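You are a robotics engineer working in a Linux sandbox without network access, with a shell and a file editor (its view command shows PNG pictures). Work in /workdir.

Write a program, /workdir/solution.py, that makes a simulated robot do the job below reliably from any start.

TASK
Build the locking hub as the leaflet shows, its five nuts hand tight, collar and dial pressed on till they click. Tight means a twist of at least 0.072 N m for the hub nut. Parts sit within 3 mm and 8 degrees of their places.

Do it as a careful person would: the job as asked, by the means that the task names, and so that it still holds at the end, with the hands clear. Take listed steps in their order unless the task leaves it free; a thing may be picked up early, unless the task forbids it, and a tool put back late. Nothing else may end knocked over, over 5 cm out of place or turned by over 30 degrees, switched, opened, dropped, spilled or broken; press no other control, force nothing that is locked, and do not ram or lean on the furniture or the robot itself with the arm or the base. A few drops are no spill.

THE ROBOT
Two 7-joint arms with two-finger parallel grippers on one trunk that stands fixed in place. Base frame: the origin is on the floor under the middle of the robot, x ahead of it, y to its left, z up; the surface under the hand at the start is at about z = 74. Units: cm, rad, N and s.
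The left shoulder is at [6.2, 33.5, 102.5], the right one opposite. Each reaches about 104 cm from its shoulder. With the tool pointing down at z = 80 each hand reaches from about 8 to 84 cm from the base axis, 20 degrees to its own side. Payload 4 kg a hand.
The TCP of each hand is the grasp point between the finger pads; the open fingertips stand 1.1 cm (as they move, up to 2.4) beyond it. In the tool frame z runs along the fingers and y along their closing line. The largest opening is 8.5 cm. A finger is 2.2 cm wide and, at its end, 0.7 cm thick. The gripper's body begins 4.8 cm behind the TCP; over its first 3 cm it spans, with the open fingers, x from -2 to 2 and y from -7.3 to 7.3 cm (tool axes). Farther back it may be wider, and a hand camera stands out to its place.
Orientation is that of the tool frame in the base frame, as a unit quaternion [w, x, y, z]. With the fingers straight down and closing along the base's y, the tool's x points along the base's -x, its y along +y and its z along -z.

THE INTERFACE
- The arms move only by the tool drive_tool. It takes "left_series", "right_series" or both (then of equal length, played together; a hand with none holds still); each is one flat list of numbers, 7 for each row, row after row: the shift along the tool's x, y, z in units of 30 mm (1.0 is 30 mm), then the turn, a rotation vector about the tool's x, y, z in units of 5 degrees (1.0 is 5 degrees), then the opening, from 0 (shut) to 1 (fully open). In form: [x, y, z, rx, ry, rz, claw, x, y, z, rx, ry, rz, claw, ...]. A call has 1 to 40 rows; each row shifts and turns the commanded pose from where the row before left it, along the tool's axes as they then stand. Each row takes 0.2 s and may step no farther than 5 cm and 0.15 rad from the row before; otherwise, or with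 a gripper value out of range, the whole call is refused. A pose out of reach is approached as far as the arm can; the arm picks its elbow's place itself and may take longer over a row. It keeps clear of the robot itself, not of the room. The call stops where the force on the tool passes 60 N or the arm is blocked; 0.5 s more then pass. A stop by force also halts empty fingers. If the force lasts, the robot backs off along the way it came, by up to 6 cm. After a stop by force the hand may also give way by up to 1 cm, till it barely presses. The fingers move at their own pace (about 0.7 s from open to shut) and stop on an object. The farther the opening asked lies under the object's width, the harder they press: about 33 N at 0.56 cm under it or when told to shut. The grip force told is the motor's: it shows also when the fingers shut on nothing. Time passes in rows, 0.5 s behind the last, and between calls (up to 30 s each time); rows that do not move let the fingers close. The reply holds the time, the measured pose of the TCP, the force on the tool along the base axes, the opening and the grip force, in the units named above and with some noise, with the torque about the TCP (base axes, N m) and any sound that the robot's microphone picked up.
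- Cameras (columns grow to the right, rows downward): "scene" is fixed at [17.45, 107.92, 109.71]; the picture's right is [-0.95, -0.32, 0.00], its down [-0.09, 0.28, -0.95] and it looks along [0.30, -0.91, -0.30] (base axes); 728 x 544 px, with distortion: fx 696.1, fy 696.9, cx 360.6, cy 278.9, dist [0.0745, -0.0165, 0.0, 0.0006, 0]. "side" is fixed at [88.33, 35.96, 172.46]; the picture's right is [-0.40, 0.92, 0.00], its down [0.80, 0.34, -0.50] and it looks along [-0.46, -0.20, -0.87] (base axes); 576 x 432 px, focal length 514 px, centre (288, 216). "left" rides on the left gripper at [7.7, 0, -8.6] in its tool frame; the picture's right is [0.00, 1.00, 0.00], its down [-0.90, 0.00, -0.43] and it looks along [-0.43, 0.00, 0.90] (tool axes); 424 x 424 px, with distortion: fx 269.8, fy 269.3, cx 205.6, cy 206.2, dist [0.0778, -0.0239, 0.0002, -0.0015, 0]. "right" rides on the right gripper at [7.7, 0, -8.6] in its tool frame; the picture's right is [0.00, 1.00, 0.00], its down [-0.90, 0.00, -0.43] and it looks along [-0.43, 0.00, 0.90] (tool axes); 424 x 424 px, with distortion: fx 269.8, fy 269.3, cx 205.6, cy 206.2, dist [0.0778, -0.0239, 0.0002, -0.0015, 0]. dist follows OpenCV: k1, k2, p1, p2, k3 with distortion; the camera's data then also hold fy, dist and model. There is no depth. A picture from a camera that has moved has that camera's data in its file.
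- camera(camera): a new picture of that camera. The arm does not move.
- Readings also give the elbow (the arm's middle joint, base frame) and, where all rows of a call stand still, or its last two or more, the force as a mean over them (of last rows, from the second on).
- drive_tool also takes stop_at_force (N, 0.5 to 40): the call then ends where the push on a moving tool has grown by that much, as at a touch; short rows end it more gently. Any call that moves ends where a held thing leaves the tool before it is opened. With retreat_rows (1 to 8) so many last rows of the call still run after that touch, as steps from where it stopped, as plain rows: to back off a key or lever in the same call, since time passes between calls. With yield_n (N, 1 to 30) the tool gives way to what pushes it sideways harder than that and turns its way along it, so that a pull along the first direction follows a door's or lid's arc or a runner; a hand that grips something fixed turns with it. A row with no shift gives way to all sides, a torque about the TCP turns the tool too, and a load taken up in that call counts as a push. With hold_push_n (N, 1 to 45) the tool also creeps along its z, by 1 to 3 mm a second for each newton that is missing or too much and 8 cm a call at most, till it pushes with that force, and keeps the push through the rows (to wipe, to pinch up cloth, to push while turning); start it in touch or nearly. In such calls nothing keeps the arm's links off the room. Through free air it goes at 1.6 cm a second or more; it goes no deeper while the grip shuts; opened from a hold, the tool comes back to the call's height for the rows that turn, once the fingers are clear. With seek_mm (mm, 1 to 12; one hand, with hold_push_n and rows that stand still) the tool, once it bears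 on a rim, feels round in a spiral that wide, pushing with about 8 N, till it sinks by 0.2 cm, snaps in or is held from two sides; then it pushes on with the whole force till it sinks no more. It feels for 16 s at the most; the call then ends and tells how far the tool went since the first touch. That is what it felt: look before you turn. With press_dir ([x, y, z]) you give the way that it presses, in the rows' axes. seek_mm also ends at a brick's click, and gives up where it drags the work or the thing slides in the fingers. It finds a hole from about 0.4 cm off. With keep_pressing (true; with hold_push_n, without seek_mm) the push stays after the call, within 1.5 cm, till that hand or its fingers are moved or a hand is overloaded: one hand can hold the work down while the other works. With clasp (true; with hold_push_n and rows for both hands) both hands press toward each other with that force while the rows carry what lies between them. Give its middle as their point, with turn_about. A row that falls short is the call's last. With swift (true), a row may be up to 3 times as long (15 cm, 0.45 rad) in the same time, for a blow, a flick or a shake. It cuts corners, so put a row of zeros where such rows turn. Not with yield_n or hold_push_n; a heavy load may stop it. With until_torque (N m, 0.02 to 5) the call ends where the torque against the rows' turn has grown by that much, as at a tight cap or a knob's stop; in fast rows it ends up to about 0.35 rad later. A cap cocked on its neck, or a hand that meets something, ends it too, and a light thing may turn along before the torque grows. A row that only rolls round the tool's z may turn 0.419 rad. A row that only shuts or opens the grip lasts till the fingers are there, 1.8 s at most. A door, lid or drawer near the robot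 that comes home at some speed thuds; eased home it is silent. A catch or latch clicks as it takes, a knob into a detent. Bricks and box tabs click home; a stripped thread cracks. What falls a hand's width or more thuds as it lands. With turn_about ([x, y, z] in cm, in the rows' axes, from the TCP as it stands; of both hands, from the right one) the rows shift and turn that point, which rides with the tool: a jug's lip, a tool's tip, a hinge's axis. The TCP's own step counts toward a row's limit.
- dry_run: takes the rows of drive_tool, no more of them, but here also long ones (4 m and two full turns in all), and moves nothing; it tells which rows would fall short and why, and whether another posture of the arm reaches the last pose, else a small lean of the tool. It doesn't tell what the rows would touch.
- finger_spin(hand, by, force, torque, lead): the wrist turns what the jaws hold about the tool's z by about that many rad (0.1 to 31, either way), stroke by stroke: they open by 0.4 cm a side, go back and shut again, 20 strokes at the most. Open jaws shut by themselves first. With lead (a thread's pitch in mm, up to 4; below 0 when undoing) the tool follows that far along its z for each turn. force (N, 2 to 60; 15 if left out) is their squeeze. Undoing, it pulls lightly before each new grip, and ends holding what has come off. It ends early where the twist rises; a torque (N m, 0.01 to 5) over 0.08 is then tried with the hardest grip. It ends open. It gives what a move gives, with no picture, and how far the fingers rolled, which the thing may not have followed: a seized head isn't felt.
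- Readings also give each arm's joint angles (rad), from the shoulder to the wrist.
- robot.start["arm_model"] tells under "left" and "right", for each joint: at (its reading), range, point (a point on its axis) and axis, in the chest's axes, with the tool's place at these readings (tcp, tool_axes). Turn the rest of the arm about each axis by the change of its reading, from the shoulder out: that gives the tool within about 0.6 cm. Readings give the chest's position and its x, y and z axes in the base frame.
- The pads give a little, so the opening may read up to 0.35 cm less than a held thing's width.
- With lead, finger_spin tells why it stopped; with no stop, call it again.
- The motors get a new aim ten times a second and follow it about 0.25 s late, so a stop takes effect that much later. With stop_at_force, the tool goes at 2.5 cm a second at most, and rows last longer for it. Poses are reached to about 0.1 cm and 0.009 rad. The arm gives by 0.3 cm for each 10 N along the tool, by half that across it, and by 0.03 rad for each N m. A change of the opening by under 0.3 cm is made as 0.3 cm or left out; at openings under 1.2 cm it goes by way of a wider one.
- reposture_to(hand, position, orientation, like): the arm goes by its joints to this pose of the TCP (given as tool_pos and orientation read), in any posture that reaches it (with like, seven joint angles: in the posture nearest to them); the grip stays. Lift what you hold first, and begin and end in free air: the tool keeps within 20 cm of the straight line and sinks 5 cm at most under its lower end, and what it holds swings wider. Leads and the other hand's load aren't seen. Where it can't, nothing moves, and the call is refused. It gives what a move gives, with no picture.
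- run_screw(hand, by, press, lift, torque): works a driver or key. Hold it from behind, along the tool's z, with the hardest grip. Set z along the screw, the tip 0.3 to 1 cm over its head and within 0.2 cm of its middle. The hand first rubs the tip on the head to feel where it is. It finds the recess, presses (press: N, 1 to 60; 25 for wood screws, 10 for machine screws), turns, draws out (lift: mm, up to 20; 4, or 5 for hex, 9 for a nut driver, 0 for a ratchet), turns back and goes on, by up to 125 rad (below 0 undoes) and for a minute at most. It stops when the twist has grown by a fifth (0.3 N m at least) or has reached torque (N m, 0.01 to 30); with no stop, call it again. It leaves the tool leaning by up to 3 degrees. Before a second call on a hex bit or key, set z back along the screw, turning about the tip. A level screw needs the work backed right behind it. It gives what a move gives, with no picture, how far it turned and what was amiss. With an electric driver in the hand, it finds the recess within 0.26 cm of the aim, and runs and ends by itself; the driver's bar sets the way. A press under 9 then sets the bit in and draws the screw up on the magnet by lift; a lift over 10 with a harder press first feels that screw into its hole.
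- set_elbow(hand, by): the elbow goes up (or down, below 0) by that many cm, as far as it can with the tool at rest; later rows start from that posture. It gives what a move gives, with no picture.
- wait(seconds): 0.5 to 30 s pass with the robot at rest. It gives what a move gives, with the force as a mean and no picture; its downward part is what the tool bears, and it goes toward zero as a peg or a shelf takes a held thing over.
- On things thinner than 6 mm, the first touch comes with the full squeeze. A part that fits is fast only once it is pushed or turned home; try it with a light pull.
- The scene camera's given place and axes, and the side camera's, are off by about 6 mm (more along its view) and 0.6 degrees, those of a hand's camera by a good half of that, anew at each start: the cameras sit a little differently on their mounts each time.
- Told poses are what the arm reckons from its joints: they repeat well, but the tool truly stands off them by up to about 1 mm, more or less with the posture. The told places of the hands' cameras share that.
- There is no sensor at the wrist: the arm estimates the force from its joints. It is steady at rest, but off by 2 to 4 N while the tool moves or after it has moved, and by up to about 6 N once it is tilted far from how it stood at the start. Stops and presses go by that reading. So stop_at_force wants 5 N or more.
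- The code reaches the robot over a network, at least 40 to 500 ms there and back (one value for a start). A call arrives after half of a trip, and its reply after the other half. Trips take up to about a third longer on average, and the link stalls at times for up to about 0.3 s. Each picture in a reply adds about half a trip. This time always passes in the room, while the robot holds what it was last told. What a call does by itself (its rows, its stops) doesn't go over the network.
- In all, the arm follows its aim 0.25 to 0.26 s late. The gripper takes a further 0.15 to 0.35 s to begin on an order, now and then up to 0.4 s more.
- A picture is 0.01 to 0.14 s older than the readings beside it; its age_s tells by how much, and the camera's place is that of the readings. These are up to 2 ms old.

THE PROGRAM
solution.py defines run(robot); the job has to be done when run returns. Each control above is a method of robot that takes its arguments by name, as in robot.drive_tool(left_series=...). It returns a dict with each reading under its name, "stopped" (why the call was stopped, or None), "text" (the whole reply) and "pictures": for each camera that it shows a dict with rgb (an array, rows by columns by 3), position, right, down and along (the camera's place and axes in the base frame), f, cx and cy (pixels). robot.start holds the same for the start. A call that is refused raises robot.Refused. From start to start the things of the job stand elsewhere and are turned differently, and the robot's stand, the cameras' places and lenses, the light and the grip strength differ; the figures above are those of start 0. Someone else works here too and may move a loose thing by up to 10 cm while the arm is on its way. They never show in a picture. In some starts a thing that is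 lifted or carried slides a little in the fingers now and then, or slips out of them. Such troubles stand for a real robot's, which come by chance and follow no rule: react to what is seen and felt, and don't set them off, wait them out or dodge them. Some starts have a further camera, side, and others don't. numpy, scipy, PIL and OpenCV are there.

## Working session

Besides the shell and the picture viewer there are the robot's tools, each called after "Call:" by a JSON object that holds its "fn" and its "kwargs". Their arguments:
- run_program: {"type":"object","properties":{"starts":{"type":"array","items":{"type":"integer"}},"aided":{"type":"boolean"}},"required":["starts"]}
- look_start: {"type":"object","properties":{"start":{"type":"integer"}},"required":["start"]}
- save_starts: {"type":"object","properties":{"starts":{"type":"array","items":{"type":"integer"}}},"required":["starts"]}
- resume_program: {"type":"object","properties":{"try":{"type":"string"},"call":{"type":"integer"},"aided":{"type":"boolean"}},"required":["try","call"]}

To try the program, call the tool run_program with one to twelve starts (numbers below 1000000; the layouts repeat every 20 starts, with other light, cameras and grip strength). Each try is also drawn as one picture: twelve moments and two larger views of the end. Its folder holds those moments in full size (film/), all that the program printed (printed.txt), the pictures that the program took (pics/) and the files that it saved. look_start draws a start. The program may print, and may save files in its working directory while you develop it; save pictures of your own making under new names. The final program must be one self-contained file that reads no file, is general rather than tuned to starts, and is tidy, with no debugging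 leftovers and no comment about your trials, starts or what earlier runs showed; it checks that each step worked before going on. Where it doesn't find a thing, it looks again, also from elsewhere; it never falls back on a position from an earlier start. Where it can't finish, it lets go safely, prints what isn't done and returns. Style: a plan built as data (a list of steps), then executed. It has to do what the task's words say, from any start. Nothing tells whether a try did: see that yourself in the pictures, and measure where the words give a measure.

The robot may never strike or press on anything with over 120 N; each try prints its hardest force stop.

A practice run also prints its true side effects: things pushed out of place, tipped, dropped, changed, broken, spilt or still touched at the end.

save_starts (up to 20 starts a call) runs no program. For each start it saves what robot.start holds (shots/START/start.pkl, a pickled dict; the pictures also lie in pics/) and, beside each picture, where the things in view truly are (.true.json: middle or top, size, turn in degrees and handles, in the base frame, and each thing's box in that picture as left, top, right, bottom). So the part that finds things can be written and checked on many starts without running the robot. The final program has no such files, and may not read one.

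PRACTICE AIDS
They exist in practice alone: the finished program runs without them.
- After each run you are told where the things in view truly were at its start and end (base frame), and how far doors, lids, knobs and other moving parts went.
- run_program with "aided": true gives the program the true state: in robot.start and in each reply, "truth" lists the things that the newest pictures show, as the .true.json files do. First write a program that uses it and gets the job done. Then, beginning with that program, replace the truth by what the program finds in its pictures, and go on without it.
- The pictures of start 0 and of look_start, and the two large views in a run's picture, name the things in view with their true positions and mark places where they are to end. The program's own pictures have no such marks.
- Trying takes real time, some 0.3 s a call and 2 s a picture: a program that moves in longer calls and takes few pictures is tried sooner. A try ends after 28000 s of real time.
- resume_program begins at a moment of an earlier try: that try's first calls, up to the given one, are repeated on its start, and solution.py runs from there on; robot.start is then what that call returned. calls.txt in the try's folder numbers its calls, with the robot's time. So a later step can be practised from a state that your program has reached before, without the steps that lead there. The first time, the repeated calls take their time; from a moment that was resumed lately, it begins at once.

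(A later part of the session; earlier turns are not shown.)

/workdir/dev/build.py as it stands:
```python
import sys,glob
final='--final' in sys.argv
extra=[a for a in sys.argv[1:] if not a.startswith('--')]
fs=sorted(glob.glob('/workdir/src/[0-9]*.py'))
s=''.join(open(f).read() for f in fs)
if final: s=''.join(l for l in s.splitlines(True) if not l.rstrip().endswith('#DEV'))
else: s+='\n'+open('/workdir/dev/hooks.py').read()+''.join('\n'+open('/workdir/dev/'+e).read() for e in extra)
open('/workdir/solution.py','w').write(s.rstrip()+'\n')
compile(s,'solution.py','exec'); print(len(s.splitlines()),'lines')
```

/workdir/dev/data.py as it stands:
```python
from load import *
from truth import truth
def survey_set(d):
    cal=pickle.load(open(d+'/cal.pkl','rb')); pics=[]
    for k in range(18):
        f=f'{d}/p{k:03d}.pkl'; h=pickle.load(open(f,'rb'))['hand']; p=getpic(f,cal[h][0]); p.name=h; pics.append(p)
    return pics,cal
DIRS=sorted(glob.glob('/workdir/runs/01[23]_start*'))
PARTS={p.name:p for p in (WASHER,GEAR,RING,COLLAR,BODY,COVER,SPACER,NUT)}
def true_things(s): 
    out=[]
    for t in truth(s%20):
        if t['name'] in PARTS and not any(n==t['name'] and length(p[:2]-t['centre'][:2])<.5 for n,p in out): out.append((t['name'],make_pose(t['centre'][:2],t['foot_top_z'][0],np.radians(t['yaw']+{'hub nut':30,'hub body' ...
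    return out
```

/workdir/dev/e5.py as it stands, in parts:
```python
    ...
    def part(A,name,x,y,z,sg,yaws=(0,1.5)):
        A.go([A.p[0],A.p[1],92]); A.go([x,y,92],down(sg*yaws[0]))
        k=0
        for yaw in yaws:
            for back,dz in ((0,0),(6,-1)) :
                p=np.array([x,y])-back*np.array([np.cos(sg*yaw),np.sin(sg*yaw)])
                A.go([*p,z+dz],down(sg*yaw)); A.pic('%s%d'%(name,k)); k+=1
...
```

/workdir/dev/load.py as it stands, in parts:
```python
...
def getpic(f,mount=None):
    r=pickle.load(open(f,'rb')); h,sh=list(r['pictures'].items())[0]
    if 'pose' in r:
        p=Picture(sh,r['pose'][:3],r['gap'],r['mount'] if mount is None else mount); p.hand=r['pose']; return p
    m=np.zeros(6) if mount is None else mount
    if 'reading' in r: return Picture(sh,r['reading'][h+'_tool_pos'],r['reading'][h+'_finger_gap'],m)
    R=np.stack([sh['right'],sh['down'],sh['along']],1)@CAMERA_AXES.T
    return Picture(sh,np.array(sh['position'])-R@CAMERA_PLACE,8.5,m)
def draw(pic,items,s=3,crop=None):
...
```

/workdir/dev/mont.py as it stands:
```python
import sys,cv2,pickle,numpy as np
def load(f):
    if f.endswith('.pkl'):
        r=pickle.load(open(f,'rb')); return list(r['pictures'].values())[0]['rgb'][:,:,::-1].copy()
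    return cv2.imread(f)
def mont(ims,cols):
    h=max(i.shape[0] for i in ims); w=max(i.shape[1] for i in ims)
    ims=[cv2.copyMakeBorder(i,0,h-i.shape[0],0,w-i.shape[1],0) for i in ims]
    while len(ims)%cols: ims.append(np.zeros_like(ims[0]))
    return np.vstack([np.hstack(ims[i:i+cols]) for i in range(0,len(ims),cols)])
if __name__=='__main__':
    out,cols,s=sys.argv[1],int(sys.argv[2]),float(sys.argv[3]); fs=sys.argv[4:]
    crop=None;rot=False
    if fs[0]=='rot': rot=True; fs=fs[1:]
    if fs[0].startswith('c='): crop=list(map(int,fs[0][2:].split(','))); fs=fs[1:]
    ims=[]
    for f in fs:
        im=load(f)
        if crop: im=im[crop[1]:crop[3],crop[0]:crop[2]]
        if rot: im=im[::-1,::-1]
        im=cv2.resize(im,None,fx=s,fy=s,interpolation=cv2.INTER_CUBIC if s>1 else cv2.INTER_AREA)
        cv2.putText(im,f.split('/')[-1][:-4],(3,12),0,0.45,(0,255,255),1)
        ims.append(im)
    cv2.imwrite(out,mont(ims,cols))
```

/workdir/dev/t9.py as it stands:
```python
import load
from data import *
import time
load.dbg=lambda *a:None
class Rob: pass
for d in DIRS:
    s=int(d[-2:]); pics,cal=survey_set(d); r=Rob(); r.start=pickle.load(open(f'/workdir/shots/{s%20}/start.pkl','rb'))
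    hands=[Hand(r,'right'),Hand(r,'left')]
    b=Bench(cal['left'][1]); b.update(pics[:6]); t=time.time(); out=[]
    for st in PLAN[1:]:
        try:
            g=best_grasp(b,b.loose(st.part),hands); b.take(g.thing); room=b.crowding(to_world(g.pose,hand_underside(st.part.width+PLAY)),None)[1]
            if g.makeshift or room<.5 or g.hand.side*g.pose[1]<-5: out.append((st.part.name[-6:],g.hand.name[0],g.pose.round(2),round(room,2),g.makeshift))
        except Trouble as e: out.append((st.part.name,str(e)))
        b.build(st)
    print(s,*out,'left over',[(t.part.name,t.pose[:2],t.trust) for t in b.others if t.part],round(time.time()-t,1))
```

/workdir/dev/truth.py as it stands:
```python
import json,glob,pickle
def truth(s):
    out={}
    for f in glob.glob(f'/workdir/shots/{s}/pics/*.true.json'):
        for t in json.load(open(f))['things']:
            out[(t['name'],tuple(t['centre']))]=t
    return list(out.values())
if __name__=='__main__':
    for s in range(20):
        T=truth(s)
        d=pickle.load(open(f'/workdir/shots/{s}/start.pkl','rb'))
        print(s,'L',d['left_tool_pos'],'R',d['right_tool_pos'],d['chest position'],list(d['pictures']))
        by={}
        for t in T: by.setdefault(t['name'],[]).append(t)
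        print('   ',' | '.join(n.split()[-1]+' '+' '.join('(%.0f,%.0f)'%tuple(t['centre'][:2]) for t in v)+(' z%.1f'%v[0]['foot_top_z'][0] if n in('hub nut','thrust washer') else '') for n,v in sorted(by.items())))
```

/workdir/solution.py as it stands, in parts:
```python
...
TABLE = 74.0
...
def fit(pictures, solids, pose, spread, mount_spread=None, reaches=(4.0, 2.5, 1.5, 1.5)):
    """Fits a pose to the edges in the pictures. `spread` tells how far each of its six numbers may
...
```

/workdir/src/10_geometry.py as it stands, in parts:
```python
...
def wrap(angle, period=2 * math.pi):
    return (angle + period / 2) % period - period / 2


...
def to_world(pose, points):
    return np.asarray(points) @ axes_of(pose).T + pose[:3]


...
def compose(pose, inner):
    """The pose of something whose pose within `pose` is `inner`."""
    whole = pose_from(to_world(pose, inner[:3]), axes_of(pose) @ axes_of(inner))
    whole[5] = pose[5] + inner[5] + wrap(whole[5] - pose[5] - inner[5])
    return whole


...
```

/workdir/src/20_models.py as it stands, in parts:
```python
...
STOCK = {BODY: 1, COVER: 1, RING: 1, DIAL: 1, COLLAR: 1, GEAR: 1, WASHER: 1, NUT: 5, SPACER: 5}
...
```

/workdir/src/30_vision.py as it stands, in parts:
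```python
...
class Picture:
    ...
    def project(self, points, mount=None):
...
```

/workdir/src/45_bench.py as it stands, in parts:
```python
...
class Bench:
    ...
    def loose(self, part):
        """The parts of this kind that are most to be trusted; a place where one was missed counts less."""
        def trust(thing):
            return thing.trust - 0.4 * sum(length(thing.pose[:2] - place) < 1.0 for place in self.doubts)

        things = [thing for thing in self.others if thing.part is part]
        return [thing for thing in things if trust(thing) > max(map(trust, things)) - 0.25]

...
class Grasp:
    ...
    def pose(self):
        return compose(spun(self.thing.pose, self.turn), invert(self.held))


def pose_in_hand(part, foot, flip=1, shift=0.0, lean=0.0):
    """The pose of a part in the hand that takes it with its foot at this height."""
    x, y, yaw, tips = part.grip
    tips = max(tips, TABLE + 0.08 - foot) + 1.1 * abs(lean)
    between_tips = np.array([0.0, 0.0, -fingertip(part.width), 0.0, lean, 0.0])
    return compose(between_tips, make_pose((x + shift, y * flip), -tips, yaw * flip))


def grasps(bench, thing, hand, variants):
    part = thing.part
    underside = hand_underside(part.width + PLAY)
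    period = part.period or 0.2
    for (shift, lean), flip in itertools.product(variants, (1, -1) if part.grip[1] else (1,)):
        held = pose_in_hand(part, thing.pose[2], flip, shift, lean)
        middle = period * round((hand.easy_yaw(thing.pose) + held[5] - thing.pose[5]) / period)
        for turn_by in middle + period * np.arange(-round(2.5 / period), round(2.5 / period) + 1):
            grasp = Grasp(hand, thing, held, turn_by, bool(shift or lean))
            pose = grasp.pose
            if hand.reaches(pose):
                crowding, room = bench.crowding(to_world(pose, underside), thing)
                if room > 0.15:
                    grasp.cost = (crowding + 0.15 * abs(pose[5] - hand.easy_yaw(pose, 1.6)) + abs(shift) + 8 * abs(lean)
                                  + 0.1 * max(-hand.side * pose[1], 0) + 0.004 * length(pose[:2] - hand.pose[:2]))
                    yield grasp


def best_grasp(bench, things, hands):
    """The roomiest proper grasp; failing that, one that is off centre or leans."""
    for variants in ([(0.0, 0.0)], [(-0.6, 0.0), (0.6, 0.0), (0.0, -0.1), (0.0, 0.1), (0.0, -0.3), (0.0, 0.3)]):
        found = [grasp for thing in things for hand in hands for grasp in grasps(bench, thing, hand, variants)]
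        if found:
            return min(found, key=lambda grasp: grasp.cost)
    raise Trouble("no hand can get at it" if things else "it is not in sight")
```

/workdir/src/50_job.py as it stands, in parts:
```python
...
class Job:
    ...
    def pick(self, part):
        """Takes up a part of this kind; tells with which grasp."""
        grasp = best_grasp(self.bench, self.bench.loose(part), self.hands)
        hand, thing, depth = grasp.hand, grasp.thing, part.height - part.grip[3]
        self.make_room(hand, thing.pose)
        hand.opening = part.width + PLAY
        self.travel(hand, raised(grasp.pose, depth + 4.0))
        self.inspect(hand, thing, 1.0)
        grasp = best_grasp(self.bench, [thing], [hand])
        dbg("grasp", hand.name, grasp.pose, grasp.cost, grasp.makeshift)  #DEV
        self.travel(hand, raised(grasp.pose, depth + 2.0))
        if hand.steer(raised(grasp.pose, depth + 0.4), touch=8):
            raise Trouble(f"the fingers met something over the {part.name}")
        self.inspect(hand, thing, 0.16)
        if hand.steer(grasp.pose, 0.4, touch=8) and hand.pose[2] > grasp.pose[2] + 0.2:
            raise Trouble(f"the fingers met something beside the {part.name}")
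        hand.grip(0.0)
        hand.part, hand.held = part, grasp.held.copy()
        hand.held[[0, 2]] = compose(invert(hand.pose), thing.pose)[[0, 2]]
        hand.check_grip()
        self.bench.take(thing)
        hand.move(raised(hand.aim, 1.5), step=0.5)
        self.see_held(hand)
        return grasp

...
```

```bash
cd /workdir && python - <<'E'
p='src/45_bench.py'; s=open(p).read()
s=s.replace('def pose_in_hand(part, foot, flip=1, shift=0.0, lean=0.0):','def pose_in_hand(part, foot, flip=1, shift=0.0, lift=0.0, lean=0.0):')
s=s.replace('tips = max(tips, TABLE + 0.08 - foot) + 1.1 * abs(lean)','tips = max(tips, TABLE + 0.08 - foot, min(lift, part.height - 0.3)) + 1.1 * abs(lean)')
s=s.replace('for (shift, lean), flip in','for variant, flip in').replace('flip, shift, lean)','flip, *variant)').replace('bool(shift or lean))','any(variant))')
s=s.replace(' + abs(shift) + 8 * abs(lean)',' + np.abs(variant) @ (2, 1, 8)')
s=s.replace('''    for variants in ([(0.0, 0.0)], [(-0.6, 0.0), (0.6, 0.0), (0.0, -0.1), (0.0, 0.1), (0.0, -0.3), (0.0, 0.3)]):''','''    for variants in ([(0, 0, 0)], list(itertools.product((0, -0.6, 0.6), (0, 1.0), (0, -0.1, 0.1, -0.3, 0.3)))):''')
open(p,'w').write(s)
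E
cd dev && python t9.py 2>&1 | sed 's/array//g; s/np.float..//g; s/  */ /g; s/left over.*\]//'; python - <<'E'
from data import *
for d in DIRS:
    s=int(d[-2:]); hub=pickle.load(open(d+'/cal.pkl','rb'))['left'][1]
    print(s,hub[:2].round(1),[(n[-4:],(q[:2]-hub[:2]).round(1).tolist(),int(np.degrees(wrap(q[5],math.pi/3)))) for n,q in true_things(s) if np.abs(q[:2]-hub[:2]).max()<11.5])
E
```

```text
41 ('e gear', 'r', ([26.85, 23.16, 77.46, 0. , 0. , -0.2 ]), (5.63), False) ('ub nut', 'l', ([57.99, 5.59, 76.8 , 0. , 0. , 3.35]), (0.48), True) ('ub nut', 'l', ([49.01, 1.27, 77.45, 0. , 0. , 1.99]), (0.26), True)  4.8
42 ('e gear', 'r', ([27.31, 34.73, 77.46, 0. , 0. , -0.2 ]), (4.78), False)  2.8
43 ('ub nut', 'r', ([56.96, -2. , 77.45, 0. , 0. , -2.95]), (0.26), True)  2.3
44 ('ub nut', 'l', ([68.4 , 4.7 , 76.8 , 0. , 0. , 0.43]), (0.46), False) ('ub nut', 'l', ([65.04, 1.18, 77.45, 0. , 0. , 1.24]), (0.26), True)  2.8
45  2.2
46 ('ub nut', 'l', ([58.04, -0.13, 76.8 , 0. , 0. , 3.01]), (0.67), True)  2.2
47  1.6
48  2.5
49  1.7
50 ('collar', 'r', ([29.43, 31.91, 76.48, 0. , 0. , -0.4 ]), (6.06), False) ('ub nut', 'l', ([53.13, 8.42, 76.8 , 0. , 0. , 3.4 ]), (0.5), False) ('ub nut', 'l', ([ 27.91, -26.6 , 76.8 , 0. , 0. , 0.4 ]), (1.43), False)  2.0
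51  2.5
52  2.0
53  2.4
54 ('ub nut', 'l', ([57.89, 10.52, 76.8 , 0. , 0. , 3.04]), (0.54), True)  3.2
55 ('ub nut', 'l', ([ 26.65, -20.27, 76.8 , 0. , 0. , 0.22]), (3.6), False)  2.2
56  1.7
57  2.3
58 ('ub nut', 'l', ([63.04, 10.57, 77.55, -0.03, 0.09, 3.47]), (0.45), True)  3.0
59 ('ub nut', 'l', ([ 23.27, -32.55, 76.8 , 0. , 0. , 0.27]), (5.11), False) ('dial', 'r', ([ 28.23, -43.64, 77.7 , -0.08, 0.06, -2.17]), (6.44), True)  2.6
60 ('ub nut', 'l', ([37.97, 16.84, 77.45, 0. , 0. , 0.84]), (0.25), True)  3.3
41 [47.5 11. ] [(' nut', [10.1, -5.7], -1), (' nut', [1.6, -9.7], -7)]
42 [42.5 11. ] []
43 [47.5 -4. ] [(' nut', [9.4, 2.0], 15)]
44 [57.6 10.9] [(' nut', [1.2, 10.6], 7), (' nut', [7.3, -9.7], 17), (' nut', [10.7, -6.2], -2)]
45 [47.5  6. ] [(' nut', [-3.6, -10.6], 19)]
46 [47.5  1. ] [(' nut', [10.0, -1.0], -7)]
47 [52.5  1. ] [(' nut', [10.6, -9.5], -11), (' nut', [5.1, -11.1], -11)]
48 [47.5 11.1] []
49 [42.5  1. ] []
50 [42.5 11. ] [(' nut', [-10.4, -5.0], 5), (' nut', [10.6, -2.7], 10)]
51 [42.6  1. ] []
52 [52.5  1. ] [(' nut', [-11.0, -2.6], 28)]
53 [52.4  6.1] [(' nut', [9.9, -9.4], 16)]
54 [47.5 11. ] [(' nut', [9.7, -0.4], 0)]
55 [47.5  6. ] [(' nut', [11.1, 3.0], 23)]
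56 [52.5 11. ] []
57 [47.5  6. ] []
58 [52.5 11. ] [(' nut', [9.6, -0.8], 29)]
59 [42.4  1. ] []
60 [47.5 11. ] [(' nut', [-9.5, 5.8], -8)]
```

```bash
cd /workdir && python - <<'E'
p='src/45_bench.py'; s=open(p).read()
s=s.replace('def grasps(bench, thing, hand, variants):','def grasps(bench, thing, hand, variants, least_room):').replace('if room > 0.15:','if room > least_room:')
s=s.replace('def best_grasp(bench, things, hands):','def best_grasp(bench, things, hands, least_room):').replace('grasps(bench, thing, hand, variants)]','grasps(bench, thing, hand, variants, least_room)]')
s=s.replace('one that is off centre or leans','one that is off centre, high or leaning')
open(p,'w').write(s)
p='src/50_job.py'; s=open(p).read()
s=s.replace('self.bench.loose(part), self.hands)','self.bench.loose(part), self.hands, -1.5)').replace('[thing], [hand])','[thing], [hand], 0.15)')
open(p,'w').write(s)
E
sed -i 's/b.loose(st.part),hands)/b.loose(st.part),hands,.15)/' dev/t9.py; rm -f dev/resume.txt; python dev/build.py; python -m pyflakes solution.py 2>&1 | head
```

```text
1233 lines
python3.13: No module named pyflakes
```

Call:
{"fn": "run_program", "kwargs": {"starts": [61,62,63], "aided": true}}

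```text
start 61: the program ran to its end; ended at 301 s after 165 calls; force stops 0; side effects: none; picture: runs/014_start61/film.png
truly, at the start (base frame, cm): thrust washer middle [57.8, -17.0, 77.2], turned -94.0 degrees; drive gear middle [27.5, 23.0, 75.2], turned -72.0 degrees; clutch ring middle [38.8, 28.3, 74.7], turned 21.0 degrees; hub body middle [55.9, 25.9, 75.7], turned 109.0 degrees; hub cover middle [42.9, 50.3, 74.6], turned 135.0 degrees; stud spacer middle [52.5, -7.2, 77.2], turned -94.0 degrees; stud spacer middle [52.1, -12.2, 77.2], turned -94.0 degrees; stud spacer middle [51.8, -17.2, 77.2], turned -94.0 degrees; stud spacer middle [58.7, -6.5, 77.2], turned -94.0 degrees; stud spacer middle [58.4, -10.9, 77.2], turned -94.0 degrees; retaining collar middle [33.5, 38.3, 74.4], turned 12.0 degrees; hub nut middle [57.6, 5.3, 74.6], turned -32.0 degrees; hub nut middle [49.1, 1.3, 74.6], turned -38.0 degrees; hub nut middle [37.6, -6.0, 74.6], turned 163.0 degrees; hub nut middle [30.4, 5.7, 74.6], turned 41.0 degrees; hub nut middle [44.3, -2.6, 74.6], turned 28.0 degrees
truly, at the end (base frame, cm): thrust washer middle [47.5, 11.0, 79.4], turned -41.0 degrees; drive gear middle [47.5, 11.0, 80.8], turned -132.0 degrees; clutch ring middle [47.5, 10.9, 81.3], turned 14.0 degrees; hub body middle [55.9, 25.9, 75.7], turned 109.0 degrees; hub cover middle [42.9, 50.3, 74.6], turned 135.0 degrees; stud spacer middle [52.5, -7.2, 77.2], turned -94.0 degrees; stud spacer middle [52.1, -12.2, 77.2], turned -94.0 degrees; stud spacer middle [51.8, -17.2, 77.2], turned -94.0 degrees; stud spacer middle [58.7, -6.5, 77.2], turned -94.0 degrees; stud spacer middle [58.4, -10.9, 77.2], turned -94.0 degrees; retaining collar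 middle [47.5, 11.0, 82.4], turned -18.0 degrees; hub nut middle [57.6, 5.3, 74.6], turned -32.0 degrees; hub nut middle [49.1, 1.3, 74.6], turned -38.0 degrees; hub nut middle [37.6, -6.0, 74.6], turned 163.0 degrees; hub nut middle [30.4, 5.7, 74.6], turned 41.0 degrees; hub nut middle [44.3, -2.6, 74.6], turned 28.0 degrees
retaining collar pressed onto the shaft: the left hand was stopped in row 1 (left hand): the held thing left the tool; the commanded pose is now the measured one
retaining collar pressed onto the shaft: it is not in sight
retaining collar pressed onto the shaft: it is not in sight
Not done: retaining collar pressed onto the shaft; hub body over the studs; hub cover over the studs; spacer onto stud 1; spacer onto stud 2; spacer onto stud 3; spacer onto stud 4; spacer onto stud 5; nut tight on stud 1; nut tight on stud 3; nut tight on stud 5; nut tight on stud 2; nut tight on stud 4; dial pressed into the cover

start 62: the program ran to its end; ended at 27 s after 7 calls; force stops 0; side effects: none; picture: runs/014_start62/film.png
truly, at the start (base frame, cm): thrust washer middle [54.4, -15.8, 77.2], turned -105.0 degrees; drive gear middle [27.9, 34.5, 75.2], turned -53.0 degrees; clutch ring middle [50.6, 32.0, 74.7], turned 109.0 degrees; hub body middle [27.9, 17.9, 75.7], turned 71.0 degrees; hub cover middle [47.3, 45.2, 74.6], turned 154.0 degrees; stud spacer middle [51.1, -5.2, 77.2], turned -105.0 degrees; stud spacer middle [49.8, -10.0, 77.2], turned -105.0 degrees; stud spacer middle [48.5, -14.8, 77.2], turned -105.0 degrees; stud spacer middle [57.4, -5.7, 77.2], turned -105.0 degrees; stud spacer middle [56.2, -9.9, 77.2], turned -105.0 degrees; retaining collar middle [35.3, 43.8, 74.4], turned -32.0 degrees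; hub nut middle [31.3, -10.0, 74.6], turned -153.0 degrees; hub nut middle [43.6, -30.7, 74.6], turned 170.0 degrees; hub nut middle [24.9, 7.3, 74.6], turned 102.0 degrees; hub nut middle [27.6, -11.4, 74.6], turned 149.0 degrees; hub nut middle [46.0, -25.7, 74.6], turned 147.0 degrees
truly, at the end (base frame, cm): thrust washer middle [54.4, -15.8, 77.2], turned -105.0 degrees; drive gear middle [27.9, 34.5, 75.2], turned -53.0 degrees; clutch ring middle [50.6, 32.0, 74.7], turned 109.0 degrees; hub body middle [27.9, 17.9, 75.7], turned 71.0 degrees; hub cover middle [47.3, 45.2, 74.6], turned 154.0 degrees; stud spacer middle [51.1, -5.2, 77.2], turned -105.0 degrees; stud spacer middle [49.8, -10.0, 77.2], turned -105.0 degrees; stud spacer middle [48.5, -14.8, 77.2], turned -105.0 degrees; stud spacer middle [57.4, -5.7, 77.2], turned -105.0 degrees; stud spacer middle [56.2, -9.9, 77.2], turned -105.0 degrees; retaining collar middle [35.3, 43.8, 74.4], turned -32.0 degrees; hub nut middle [31.3, -10.0, 74.6], turned -153.0 degrees; hub nut middle [43.6, -30.7, 74.6], turned 170.0 degrees; hub nut middle [24.9, 7.3, 74.6], turned 102.0 degrees; hub nut middle [27.6, -11.4, 74.6], turned 149.0 degrees; hub nut middle [46.0, -25.7, 74.6], turned 147.0 degrees
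find the hub and the parts: the right hand fell short
find the hub and the parts: the right hand fell short
find the hub and the parts: the right hand fell short
Not done: find the hub and the parts; thrust washer onto the shaft; drive gear onto the shaft; clutch ring onto the gear; retaining collar pressed onto the shaft; hub body over the studs; hub cover over the studs; spacer onto stud 1; spacer onto stud 2; spacer onto stud 3; spacer onto stud 4; spacer onto stud 5; nut tight on stud 1; nut tight on stud 3; nut tight on stud 5; nut tight on stud 2; nut tight on stud 4; dial pressed into the cover

start 63: the program ran to its end; ended at 351 s after 165 calls; force stops 0; side effects: none; picture: runs/014_start63/film.png
truly, at the start (base frame, cm): thrust washer middle [55.2, -33.1, 77.2], turned -104.0 degrees; drive gear middle [38.8, -19.0, 75.2], turned 94.0 degrees; clutch ring middle [29.1, -4.8, 74.7], turned 96.0 degrees; hub body middle [53.0, 11.4, 75.7], turned -72.0 degrees; hub cover middle [51.1, 30.9, 74.6], turned -163.0 degrees; stud spacer middle [51.7, -22.5, 77.2], turned -104.0 degrees; stud spacer middle [50.5, -27.3, 77.2], turned -104.0 degrees; stud spacer middle [49.2, -32.1, 77.2], turned -104.0 degrees; stud spacer middle [58.0, -22.8, 77.2], turned -104.0 degrees; stud spacer middle [56.9, -27.1, 77.2], turned -104.0 degrees; retaining collar middle [34.5, 27.2, 74.4], turned -68.0 degrees; hub nut middle [34.3, 8.6, 74.6], turned 111.0 degrees; hub nut middle [29.0, 14.7, 74.6], turned 119.0 degrees; hub nut middle [32.2, -27.1, 74.6], turned 178.0 degrees; hub nut middle [41.0, 9.7, 74.6], turned 174.0 degrees; hub nut middle [56.9, -2.0, 74.6], turned -134.0 degrees
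truly, at the end (base frame, cm): thrust washer middle [47.5, -3.9, 79.4], turned -118.0 degrees; drive gear middle [47.6, -4.0, 80.8], turned 91.0 degrees; clutch ring middle [47.6, -4.0, 81.3], turned 58.0 degrees; hub body middle [53.0, 11.4, 75.7], turned -72.0 degrees; hub cover middle [51.1, 30.9, 74.6], turned -163.0 degrees; stud spacer middle [51.7, -22.5, 77.2], turned -104.0 degrees; stud spacer middle [50.5, -27.3, 77.2], turned -104.0 degrees; stud spacer middle [49.2, -32.1, 77.2], turned -104.0 degrees; stud spacer middle [58.0, -22.8, 77.2], turned -104.0 degrees; stud spacer middle [56.9, -27.1, 77.2], turned -104.0 degrees; retaining collar middle [47.5, -4.0, 82.4], turned -74.0 degrees; hub nut middle [34.3, 8.6, 74.6], turned 111.0 degrees; hub nut middle [29.0, 14.7, 74.6], turned 119.0 degrees; hub nut middle [32.2, -27.1, 74.6], turned 178.0 degrees; hub nut middle [41.0, 9.7, 74.6], turned 174.0 degrees; hub nut middle [56.9, -2.0, 74.6], turned -134.0 degrees
retaining collar pressed onto the shaft: the left hand was stopped in row 1 (left hand): the held thing left the tool; the commanded pose is now the measured one
retaining collar pressed onto the shaft: it is not in sight
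retaining collar pressed onto the shaft: it is not in sight
Not done: retaining collar pressed onto the shaft; hub body over the studs; hub cover over the studs; spacer onto stud 1; spacer onto stud 2; spacer onto stud 3; spacer onto stud 4; spacer onto stud 5; nut tight on stud 1; nut tight on stud 3; nut tight on stud 5; nut tight on stud 2; nut tight on stud 4; dial pressed into the cover
```

```bash
cd /workdir; cut -c1-520 runs/014_start62/motion.txt | head -8; grep "^#" runs/014_start61/motion.txt | cut -c1-200 | head -70; grep -B8 -m1 TROUBLE runs/014_start61/motion.txt | cut -c1-330
```

```text
## call 0 t 0.0 find the hub and the parts 
c1 t4.3 l pose [ 40.02   52.02  107.99   -0.004   0.      2.039] err [ 0.02   0.02  -0.01  -0.004  0.    -0.004] gap 8.52 F [0.4, -1.4, -0.8] 0.0 q [-0.646, 0.197, -0.162, 1.531, 0.028, 1.417, 1.585] {} | 
c2 t7.3 r pose [ 55.32   -8.72  105.8     0.002   0.004  -0.198] err [-0.68  -8.72  -0.2    0.002  0.004  0.051] gap 8.52 F [0.9, 1.3, 1.4] 0.1 q [3.061, -0.949, 1.607, 1.023, 1.004, 1.852, 1.929] {} | right hand out of reach, approached as far as the arm can: row 10 (row 10: joint 1 at its end (1 is at the shoulder); short by 2.1 cm and 0.017 rad)
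## call 2 t 7.3 find the hub and the parts TROUBLE the right hand fell short
c3 t11.2 r pose [ 40.03  -52.07  108.04    0.004  -0.007  -2.042] err [ 0.03  -0.07   0.04   0.004 -0.007  0.001] gap 8.52 F [0.6, 0.4, -0.3] 0.0 q [1.646, -0.653, 1.454, 1.567, 0.648, 1.635, 0.932] {} | 
## call 3 t 11.2 find the hub and the parts 
c4 t15.1 r pose [ 56.11   -9.34  106.32   -0.     -0.008  -0.516] err [  3.06  -12.042   0.32   -0.     -0.008  -0.332] gap 8.52 F [-0.4, 0.4, -0.8] 0.1 q [3.06, -0.918, 1.672, 0.998, 0.967, 1.831, 1.66] {} | right hand out of reach, approached as far as the arm can: row 16 (row 16: joint 1 at its end (1 is at the shoulder); short by 1.4 cm and 0.035 rad)
## call 4 t 15.1 find the hub and the parts TROUBLE the right hand fell short
## call 0 t 0.0 find the hub and the parts 
# [11] hub left [47.444 11.058 74.     0.     0.     0.001] [-0.218  0.167  0.099 -0.005  0.002  0.   ] 0.819
# [17] hub right [47.498 10.984 74.     0.     0.    -0.012] [ 0.565  0.413  0.006 -0.006 -0.007  0.008] 0.815
# [17] rack [1.    0.159 0.389 0.199 0.308 0.508 0.201] [1.    0.97  0.872 0.794 0.765 0.828 0.559]
# [17] hub body [56. 26.] 0.899 [55.846 25.95  73.967  0.     0.    -0.304] 0.824
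# [17] hub body [43.75 49.5 ] 0.528 [42.574 50.351 74.001  0.     0.     0.137] 0.507
# [17] hub cover [42.75 50.25] 0.96 [42.667 50.327 73.995  0.     0.     0.154] 0.955
# [17] clutch ring [39.   28.25] 0.882 [38.707 28.272 74.003  0.     0.     0.   ] 0.917
# [17] clutch ring [ 25.25 -52.75] 0.576 [ 24.225 -53.191  74.002   0.      0.      0.   ] 0.414
# [17] clutch ring [ 25.5 -59. ] 0.374 [ 24.934 -59.11   74.      0.      0.      0.   ] 0.185
# [17] dial [ 43.75 -25.25] 0.927 [ 43.857 -25.31   73.994   0.      0.      0.426] 0.906
# [17] retaining collar [33.25 38.25] 0.957 [33.41  38.34  74.001  0.     0.     0.   ] 0.731
# [17] drive gear [27.5  23.25] 0.574 [27.408 23.121 73.998  0.     0.     0.   ] 0.896
# [17] drive gear [21.5 64. ] 0.324 [22.291 63.634 74.001  0.     0.     0.   ] 0.111
# [17] hub nut [49.   1.5] 0.986 [49.102  1.446 74.     0.     0.    -0.285] 0.762
# [17] hub nut [30.5   5.75] 0.979 [30.375  5.785 74.     0.     0.     0.003] 0.651
# [17] hub nut [57.75  5.25] 0.967 [57.728  5.328 74.     0.     0.     0.416] 0.643
# [17] hub nut [37.75 -6.  ] 0.93 [37.588 -5.952 74.     0.     0.     0.279] 0.819
# [17] hub nut [44.25 -2.5 ] 0.908 [44.385 -2.502 73.997  0.     0.     0.102] 0.879
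# [17] hub nut [23.25 61.25] 0.528 [23.84  61.048 73.999  0.     0.     0.037] 0.179
# [17] hub nut [ 26.25 -49.25] 0.452 [ 26.037 -49.772  74.001   0.      0.      0.052] 0.475
# [17] hub nut [ 23.5 -49. ] 0.443 [ 24.102 -49.725  73.999   0.      0.     -0.373] 0.424
# [17] stud spacer [ 26.75 -50.75] 0.593 [ 26.423 -50.438  74.001   0.      0.      0.   ] 0.372
# [17] stud spacer [ 27.   -53.75] 0.464 [ 27.113 -53.543  74.      0.      0.      0.   ] 0.23
# [17] stud spacer [ 24.5  -50.75] 0.455 [ 24.636 -50.051  73.998   0.      0.      0.   ] 0.446
# [17] stud spacer [ 26.75 -55.75] 0.428 [ 27.232 -55.707  74.      0.      0.      0.   ] 0.375
# [17] stud spacer [ 33.   -58.75] 0.387 [ 32.583 -58.199  73.999   0.      0.      0.   ] 0.279
# [17] stud spacer [ 27.   -58.25] 0.355 [ 26.988 -58.136  73.999   0.      0.      0.   ] 0.204
# [17] stud spacer [ 22.75 -50.75] 0.349 [ 23.19  -50.022  73.998   0.      0.      0.   ] 0.455
# [17] stud spacer [ 27. -67.] 0.348 [ 26.95  -66.737  73.999   0.      0.      0.   ] 0.247
# [17] things ('-', array([66.9,  8.2, -0.1]), 1.0) ('-', array([ 55.1, -12.6,   4.6]), 1.0) ('washer', array([ 58. , -16.8,   4.6]), 0.97) ('spacer', array([52.8, -7. ,  4.6]), 0.87) ('spacer', array
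## call 39 t 79.2 thrust washer onto the shaft 
# [18] seen thrust washer [ 57.73  -16.978  77.035   0.      0.      4.627] [-0.225 -0.137] 0.862
# [18] grasp right [ 58.041 -16.525  79.086   0.      0.     -2.173] 0.217 False
# [19] seen thrust washer [ 57.746 -17.012  77.04    0.      0.      4.627] [ 0.016 -0.034] 0.755
# true in hand [ 0.632 -0.04  -2.022] tilt 0 yaw 0.538
# [20] held [ 0.622 -0.041 -2.017  0.002  0.    -0.   ] 0.805 5.18
# true in hand [ 0.646  0.027 -2.11 ] tilt 0 yaw 0.54
# [21] held [ 0.63  -0.051 -2.038  0.004 -0.006 -0.   ] 0.76 5.18
# true in hand [ 0.596 -0.006 -2.049] tilt 0 yaw 0.541
# [22] held [ 0.645 -0.041 -2.043  0.003 -0.003 -0.   ] 0.814 5.18
# [22] hub now [-0.005  0.021  0.009  0.     0.     0.001] 0.764
# [22] miss [ 0.021 -0.079  0.056  0.     0.002  0.003]
# [22] lowered [-0.029 -0.079 -0.044  0.004 -0.006  0.003]
# [23] seated thrust washer [-0.012  0.008 -0.046 -0.007 -0.006  0.   ] 0.921
## call 61 t 115.4 drive gear onto the shaft 
# [24] seen drive gear [27.484 22.883 74.015  0.     0.     0.   ] [ 0.077 -0.238] 0.712
# [24] grasp right [26.945 22.992 77.481  0.     0.    -0.2  ] 2.319 False
# [25] seen drive gear [27.447 22.919 74.033  0.     0.     0.   ] [-0.037  0.037] 0.692
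# true in hand [ 0.653  0.026 -3.619] tilt 0 yaw -1.054
# [26] held [ 0.609 -0.091 -3.539 -0.012 -0.012 -0.   ] 0.556 3.96
# true in hand [ 0.59   0.071 -3.545] tilt 1 yaw -1.049
# [27] held [ 0.591 -0.126 -3.532 -0.013 -0.027  0.   ] 0.577 3.96
# true in hand [ 0.62   0.003 -3.574] tilt 2 yaw -1.047
# [28] held [ 0.623 -0.143 -3.517 -0.02  -0.039  0.   ] 0.519 3.96
# [28] hub now [-0.016  0.014  0.005  0.     0.     0.001] 0.782
# [28] miss [ 0.032 -0.004 -0.075  0.001  0.002  0.002]
# [28] lowered [-0.098 -0.014  0.165  0.006 -0.001 -0.005]
# [29] seated drive gear [-0.006  0.004 -0.063 -0.003 -0.007  0.   ] 0.526
## call 84 t 149.2 clutch ring onto the gear 
# [30] seen clutch ring [38.746 28.356 74.024  0.     0.     0.   ] [0.039 0.084] 0.779
# [30] grasp left [38.653 27.814 76.096  0.     0.     1.4  ] 0.005 False
# [31] seen clutch ring [38.752 28.309 74.022  0.     0.     0.   ] [ 0.006 -0.047] 0.793
# true in hand [ 0.519 -0.071 -2.144] tilt 0 yaw -1.036
# [32] held [ 0.523  0.008 -2.129  0.    -0.002 -0.   ] 0.736 6.34
# true in hand [ 0.446 -0.129 -2.079] tilt 1 yaw -1.03
# [33] held [ 0.518  0.005 -2.12  -0.002 -0.006 -0.   ] 0.666 6.34
# true in hand [ 0.5   -0.038 -2.119] tilt 1 yaw -1.03
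# [34] held [ 0.529  0.002 -2.122 -0.008 -0.004 -0.   ] 0.649 6.34
# [34] hub now [ 0.001 -0.019  0.004  0.     0.    -0.   ] 0.749
c130 t214.1 l pose [47.5   11.1   86.1   -0.003 -0.002  1.26 ] err [-0.003  0.03   0.084 -0.002  0.    -0.001] gap 3.17 F [-0.4, -0.2, 0.0] 0.1 q [0.52, 0.579, 0.058, 1.709, -0.044, 0.852, 1.438] {} | 
c131 t215.2 l pose [47.35  11.09  85.62  -0.003 -0.002  1.26 ] err [-0.09   0.044  0.048 -0.005 -0.002  0.001] gap 3.17 F [-0.3, -1.2, 1.4] 0.1 q [0.52, 0.585, 0.056, 1.717, -0.044, 0.838, 1.438] {} | 
c132 t217.9 l pose [47.43  11.05  85.24   0.003 -0.     1.254] err [-0.097  0.018  0.533 -0.003 -0.003 -0.003] gap 3.17 F [-0.5, -1.8, 1.7] 0.3 q [0.52, 0.595, 0.054, 1.714, -0.04, 0.834, 1.438] {'stop_at_force': 6} | stopped in row 10 (left hand): the force on the tool changed by as much as was asked; the commanded pose now lie
# [40] touch [-0.007 -0.026  0.084  0.003 -0.    -0.004]
c133 t218.8 l pose [47.4   11.05  85.35   0.     0.     1.254] err [-0.073  0.01  -0.044 -0.003 -0.001 -0.004] gap 3.17 F [-0.3, -1.8, 0.0] 0.1 q [0.52, 0.593, 0.054, 1.714, -0.038, 0.836, 1.438] {} | 
c134 t221.0 l pose [47.52  11.03  85.11   0.006  0.002  1.255] err [ 0.047 -0.01  -0.284  0.003  0.001 -0.003] gap 2.92 F [-6.5, 1.1, 24.0] 3.7 q [0.522, 0.602, 0.054, 1.703, -0.035, 0.841, 1.433] {'hold_push_n': 24} | heard: snap
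# [40] press 24 [ 0.047 -0.01  -0.134  0.003  0.001 -0.003] snap
c135 t222.6 l pose [47.57  11.02  85.13   0.002  0.001  1.253] err [ 0.097 -0.02  -0.114 -0.002  0.    -0.005] gap 2.84 F [-0.8, 0.4, 1.9] 0.5 q [0.513, 0.6, 0.045, 1.705, -0.035, 0.84, 1.435] {} | stopped in row 1 (left hand): the held thing left the tool; the commanded pose is now the measured one
## call 135 t 222.6 retaining collar pressed onto the shaft TROUBLE the left hand was stopped in row 1 (left hand): the held thing left the tool; the commanded pose is now the measured one
```

```bash
cd /workdir/dev; cat > v.py <<'E'
import sys
from load import *
P={p.name:p for p in STOCK}
d='/workdir/runs/'+sys.argv[1]; ims=[]; s=float(sys.argv[2]); crop=int(sys.argv[3]); cols=int(sys.argv[4])
for k in sys.argv[5:]:
    if ':' in k: dd,k=k.split(':'); d='/workdir/runs/'+dd
    f=f'{d}/p{int(k):03d}.pkl'; r=pickle.load(open(f,'rb')); p=getpic(f); items=[]
    if r.get('part') and r['held'] is not None:
        part=P[r['part']]; pose,sh=fit([p],part.solids,compose(r['pose'],r['held']),[.2,.2,.05,.03,.03,.1*bool(part.period)]); items=[(part.solids,pose)]
    im=draw(p,items,int(s) if s>=1 else 1)
    if crop:
        c=p.project(to_world(r['pose'],[0,0,-3.5]) if not items else pose[:3])*s
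        im=cv2.getRectSubPix(im,(crop,crop),(float(c[0]),float(c[1])))
    if s<1: im=cv2.resize(im,None,fx=s,fy=s,interpolation=cv2.INTER_AREA)
    cv2.putText(im,k,(3,14),0,0.5,(0,255,255),1); ims.append(im)
cv2.imwrite('a.png',mont(ims,cols))
E
python v.py 014_start61 1 0 3 0 1 2 3 4 5; cp a.png b.png; python v.py 014_start61 3 520 3 25 26 28
```

```text
(no output)
```

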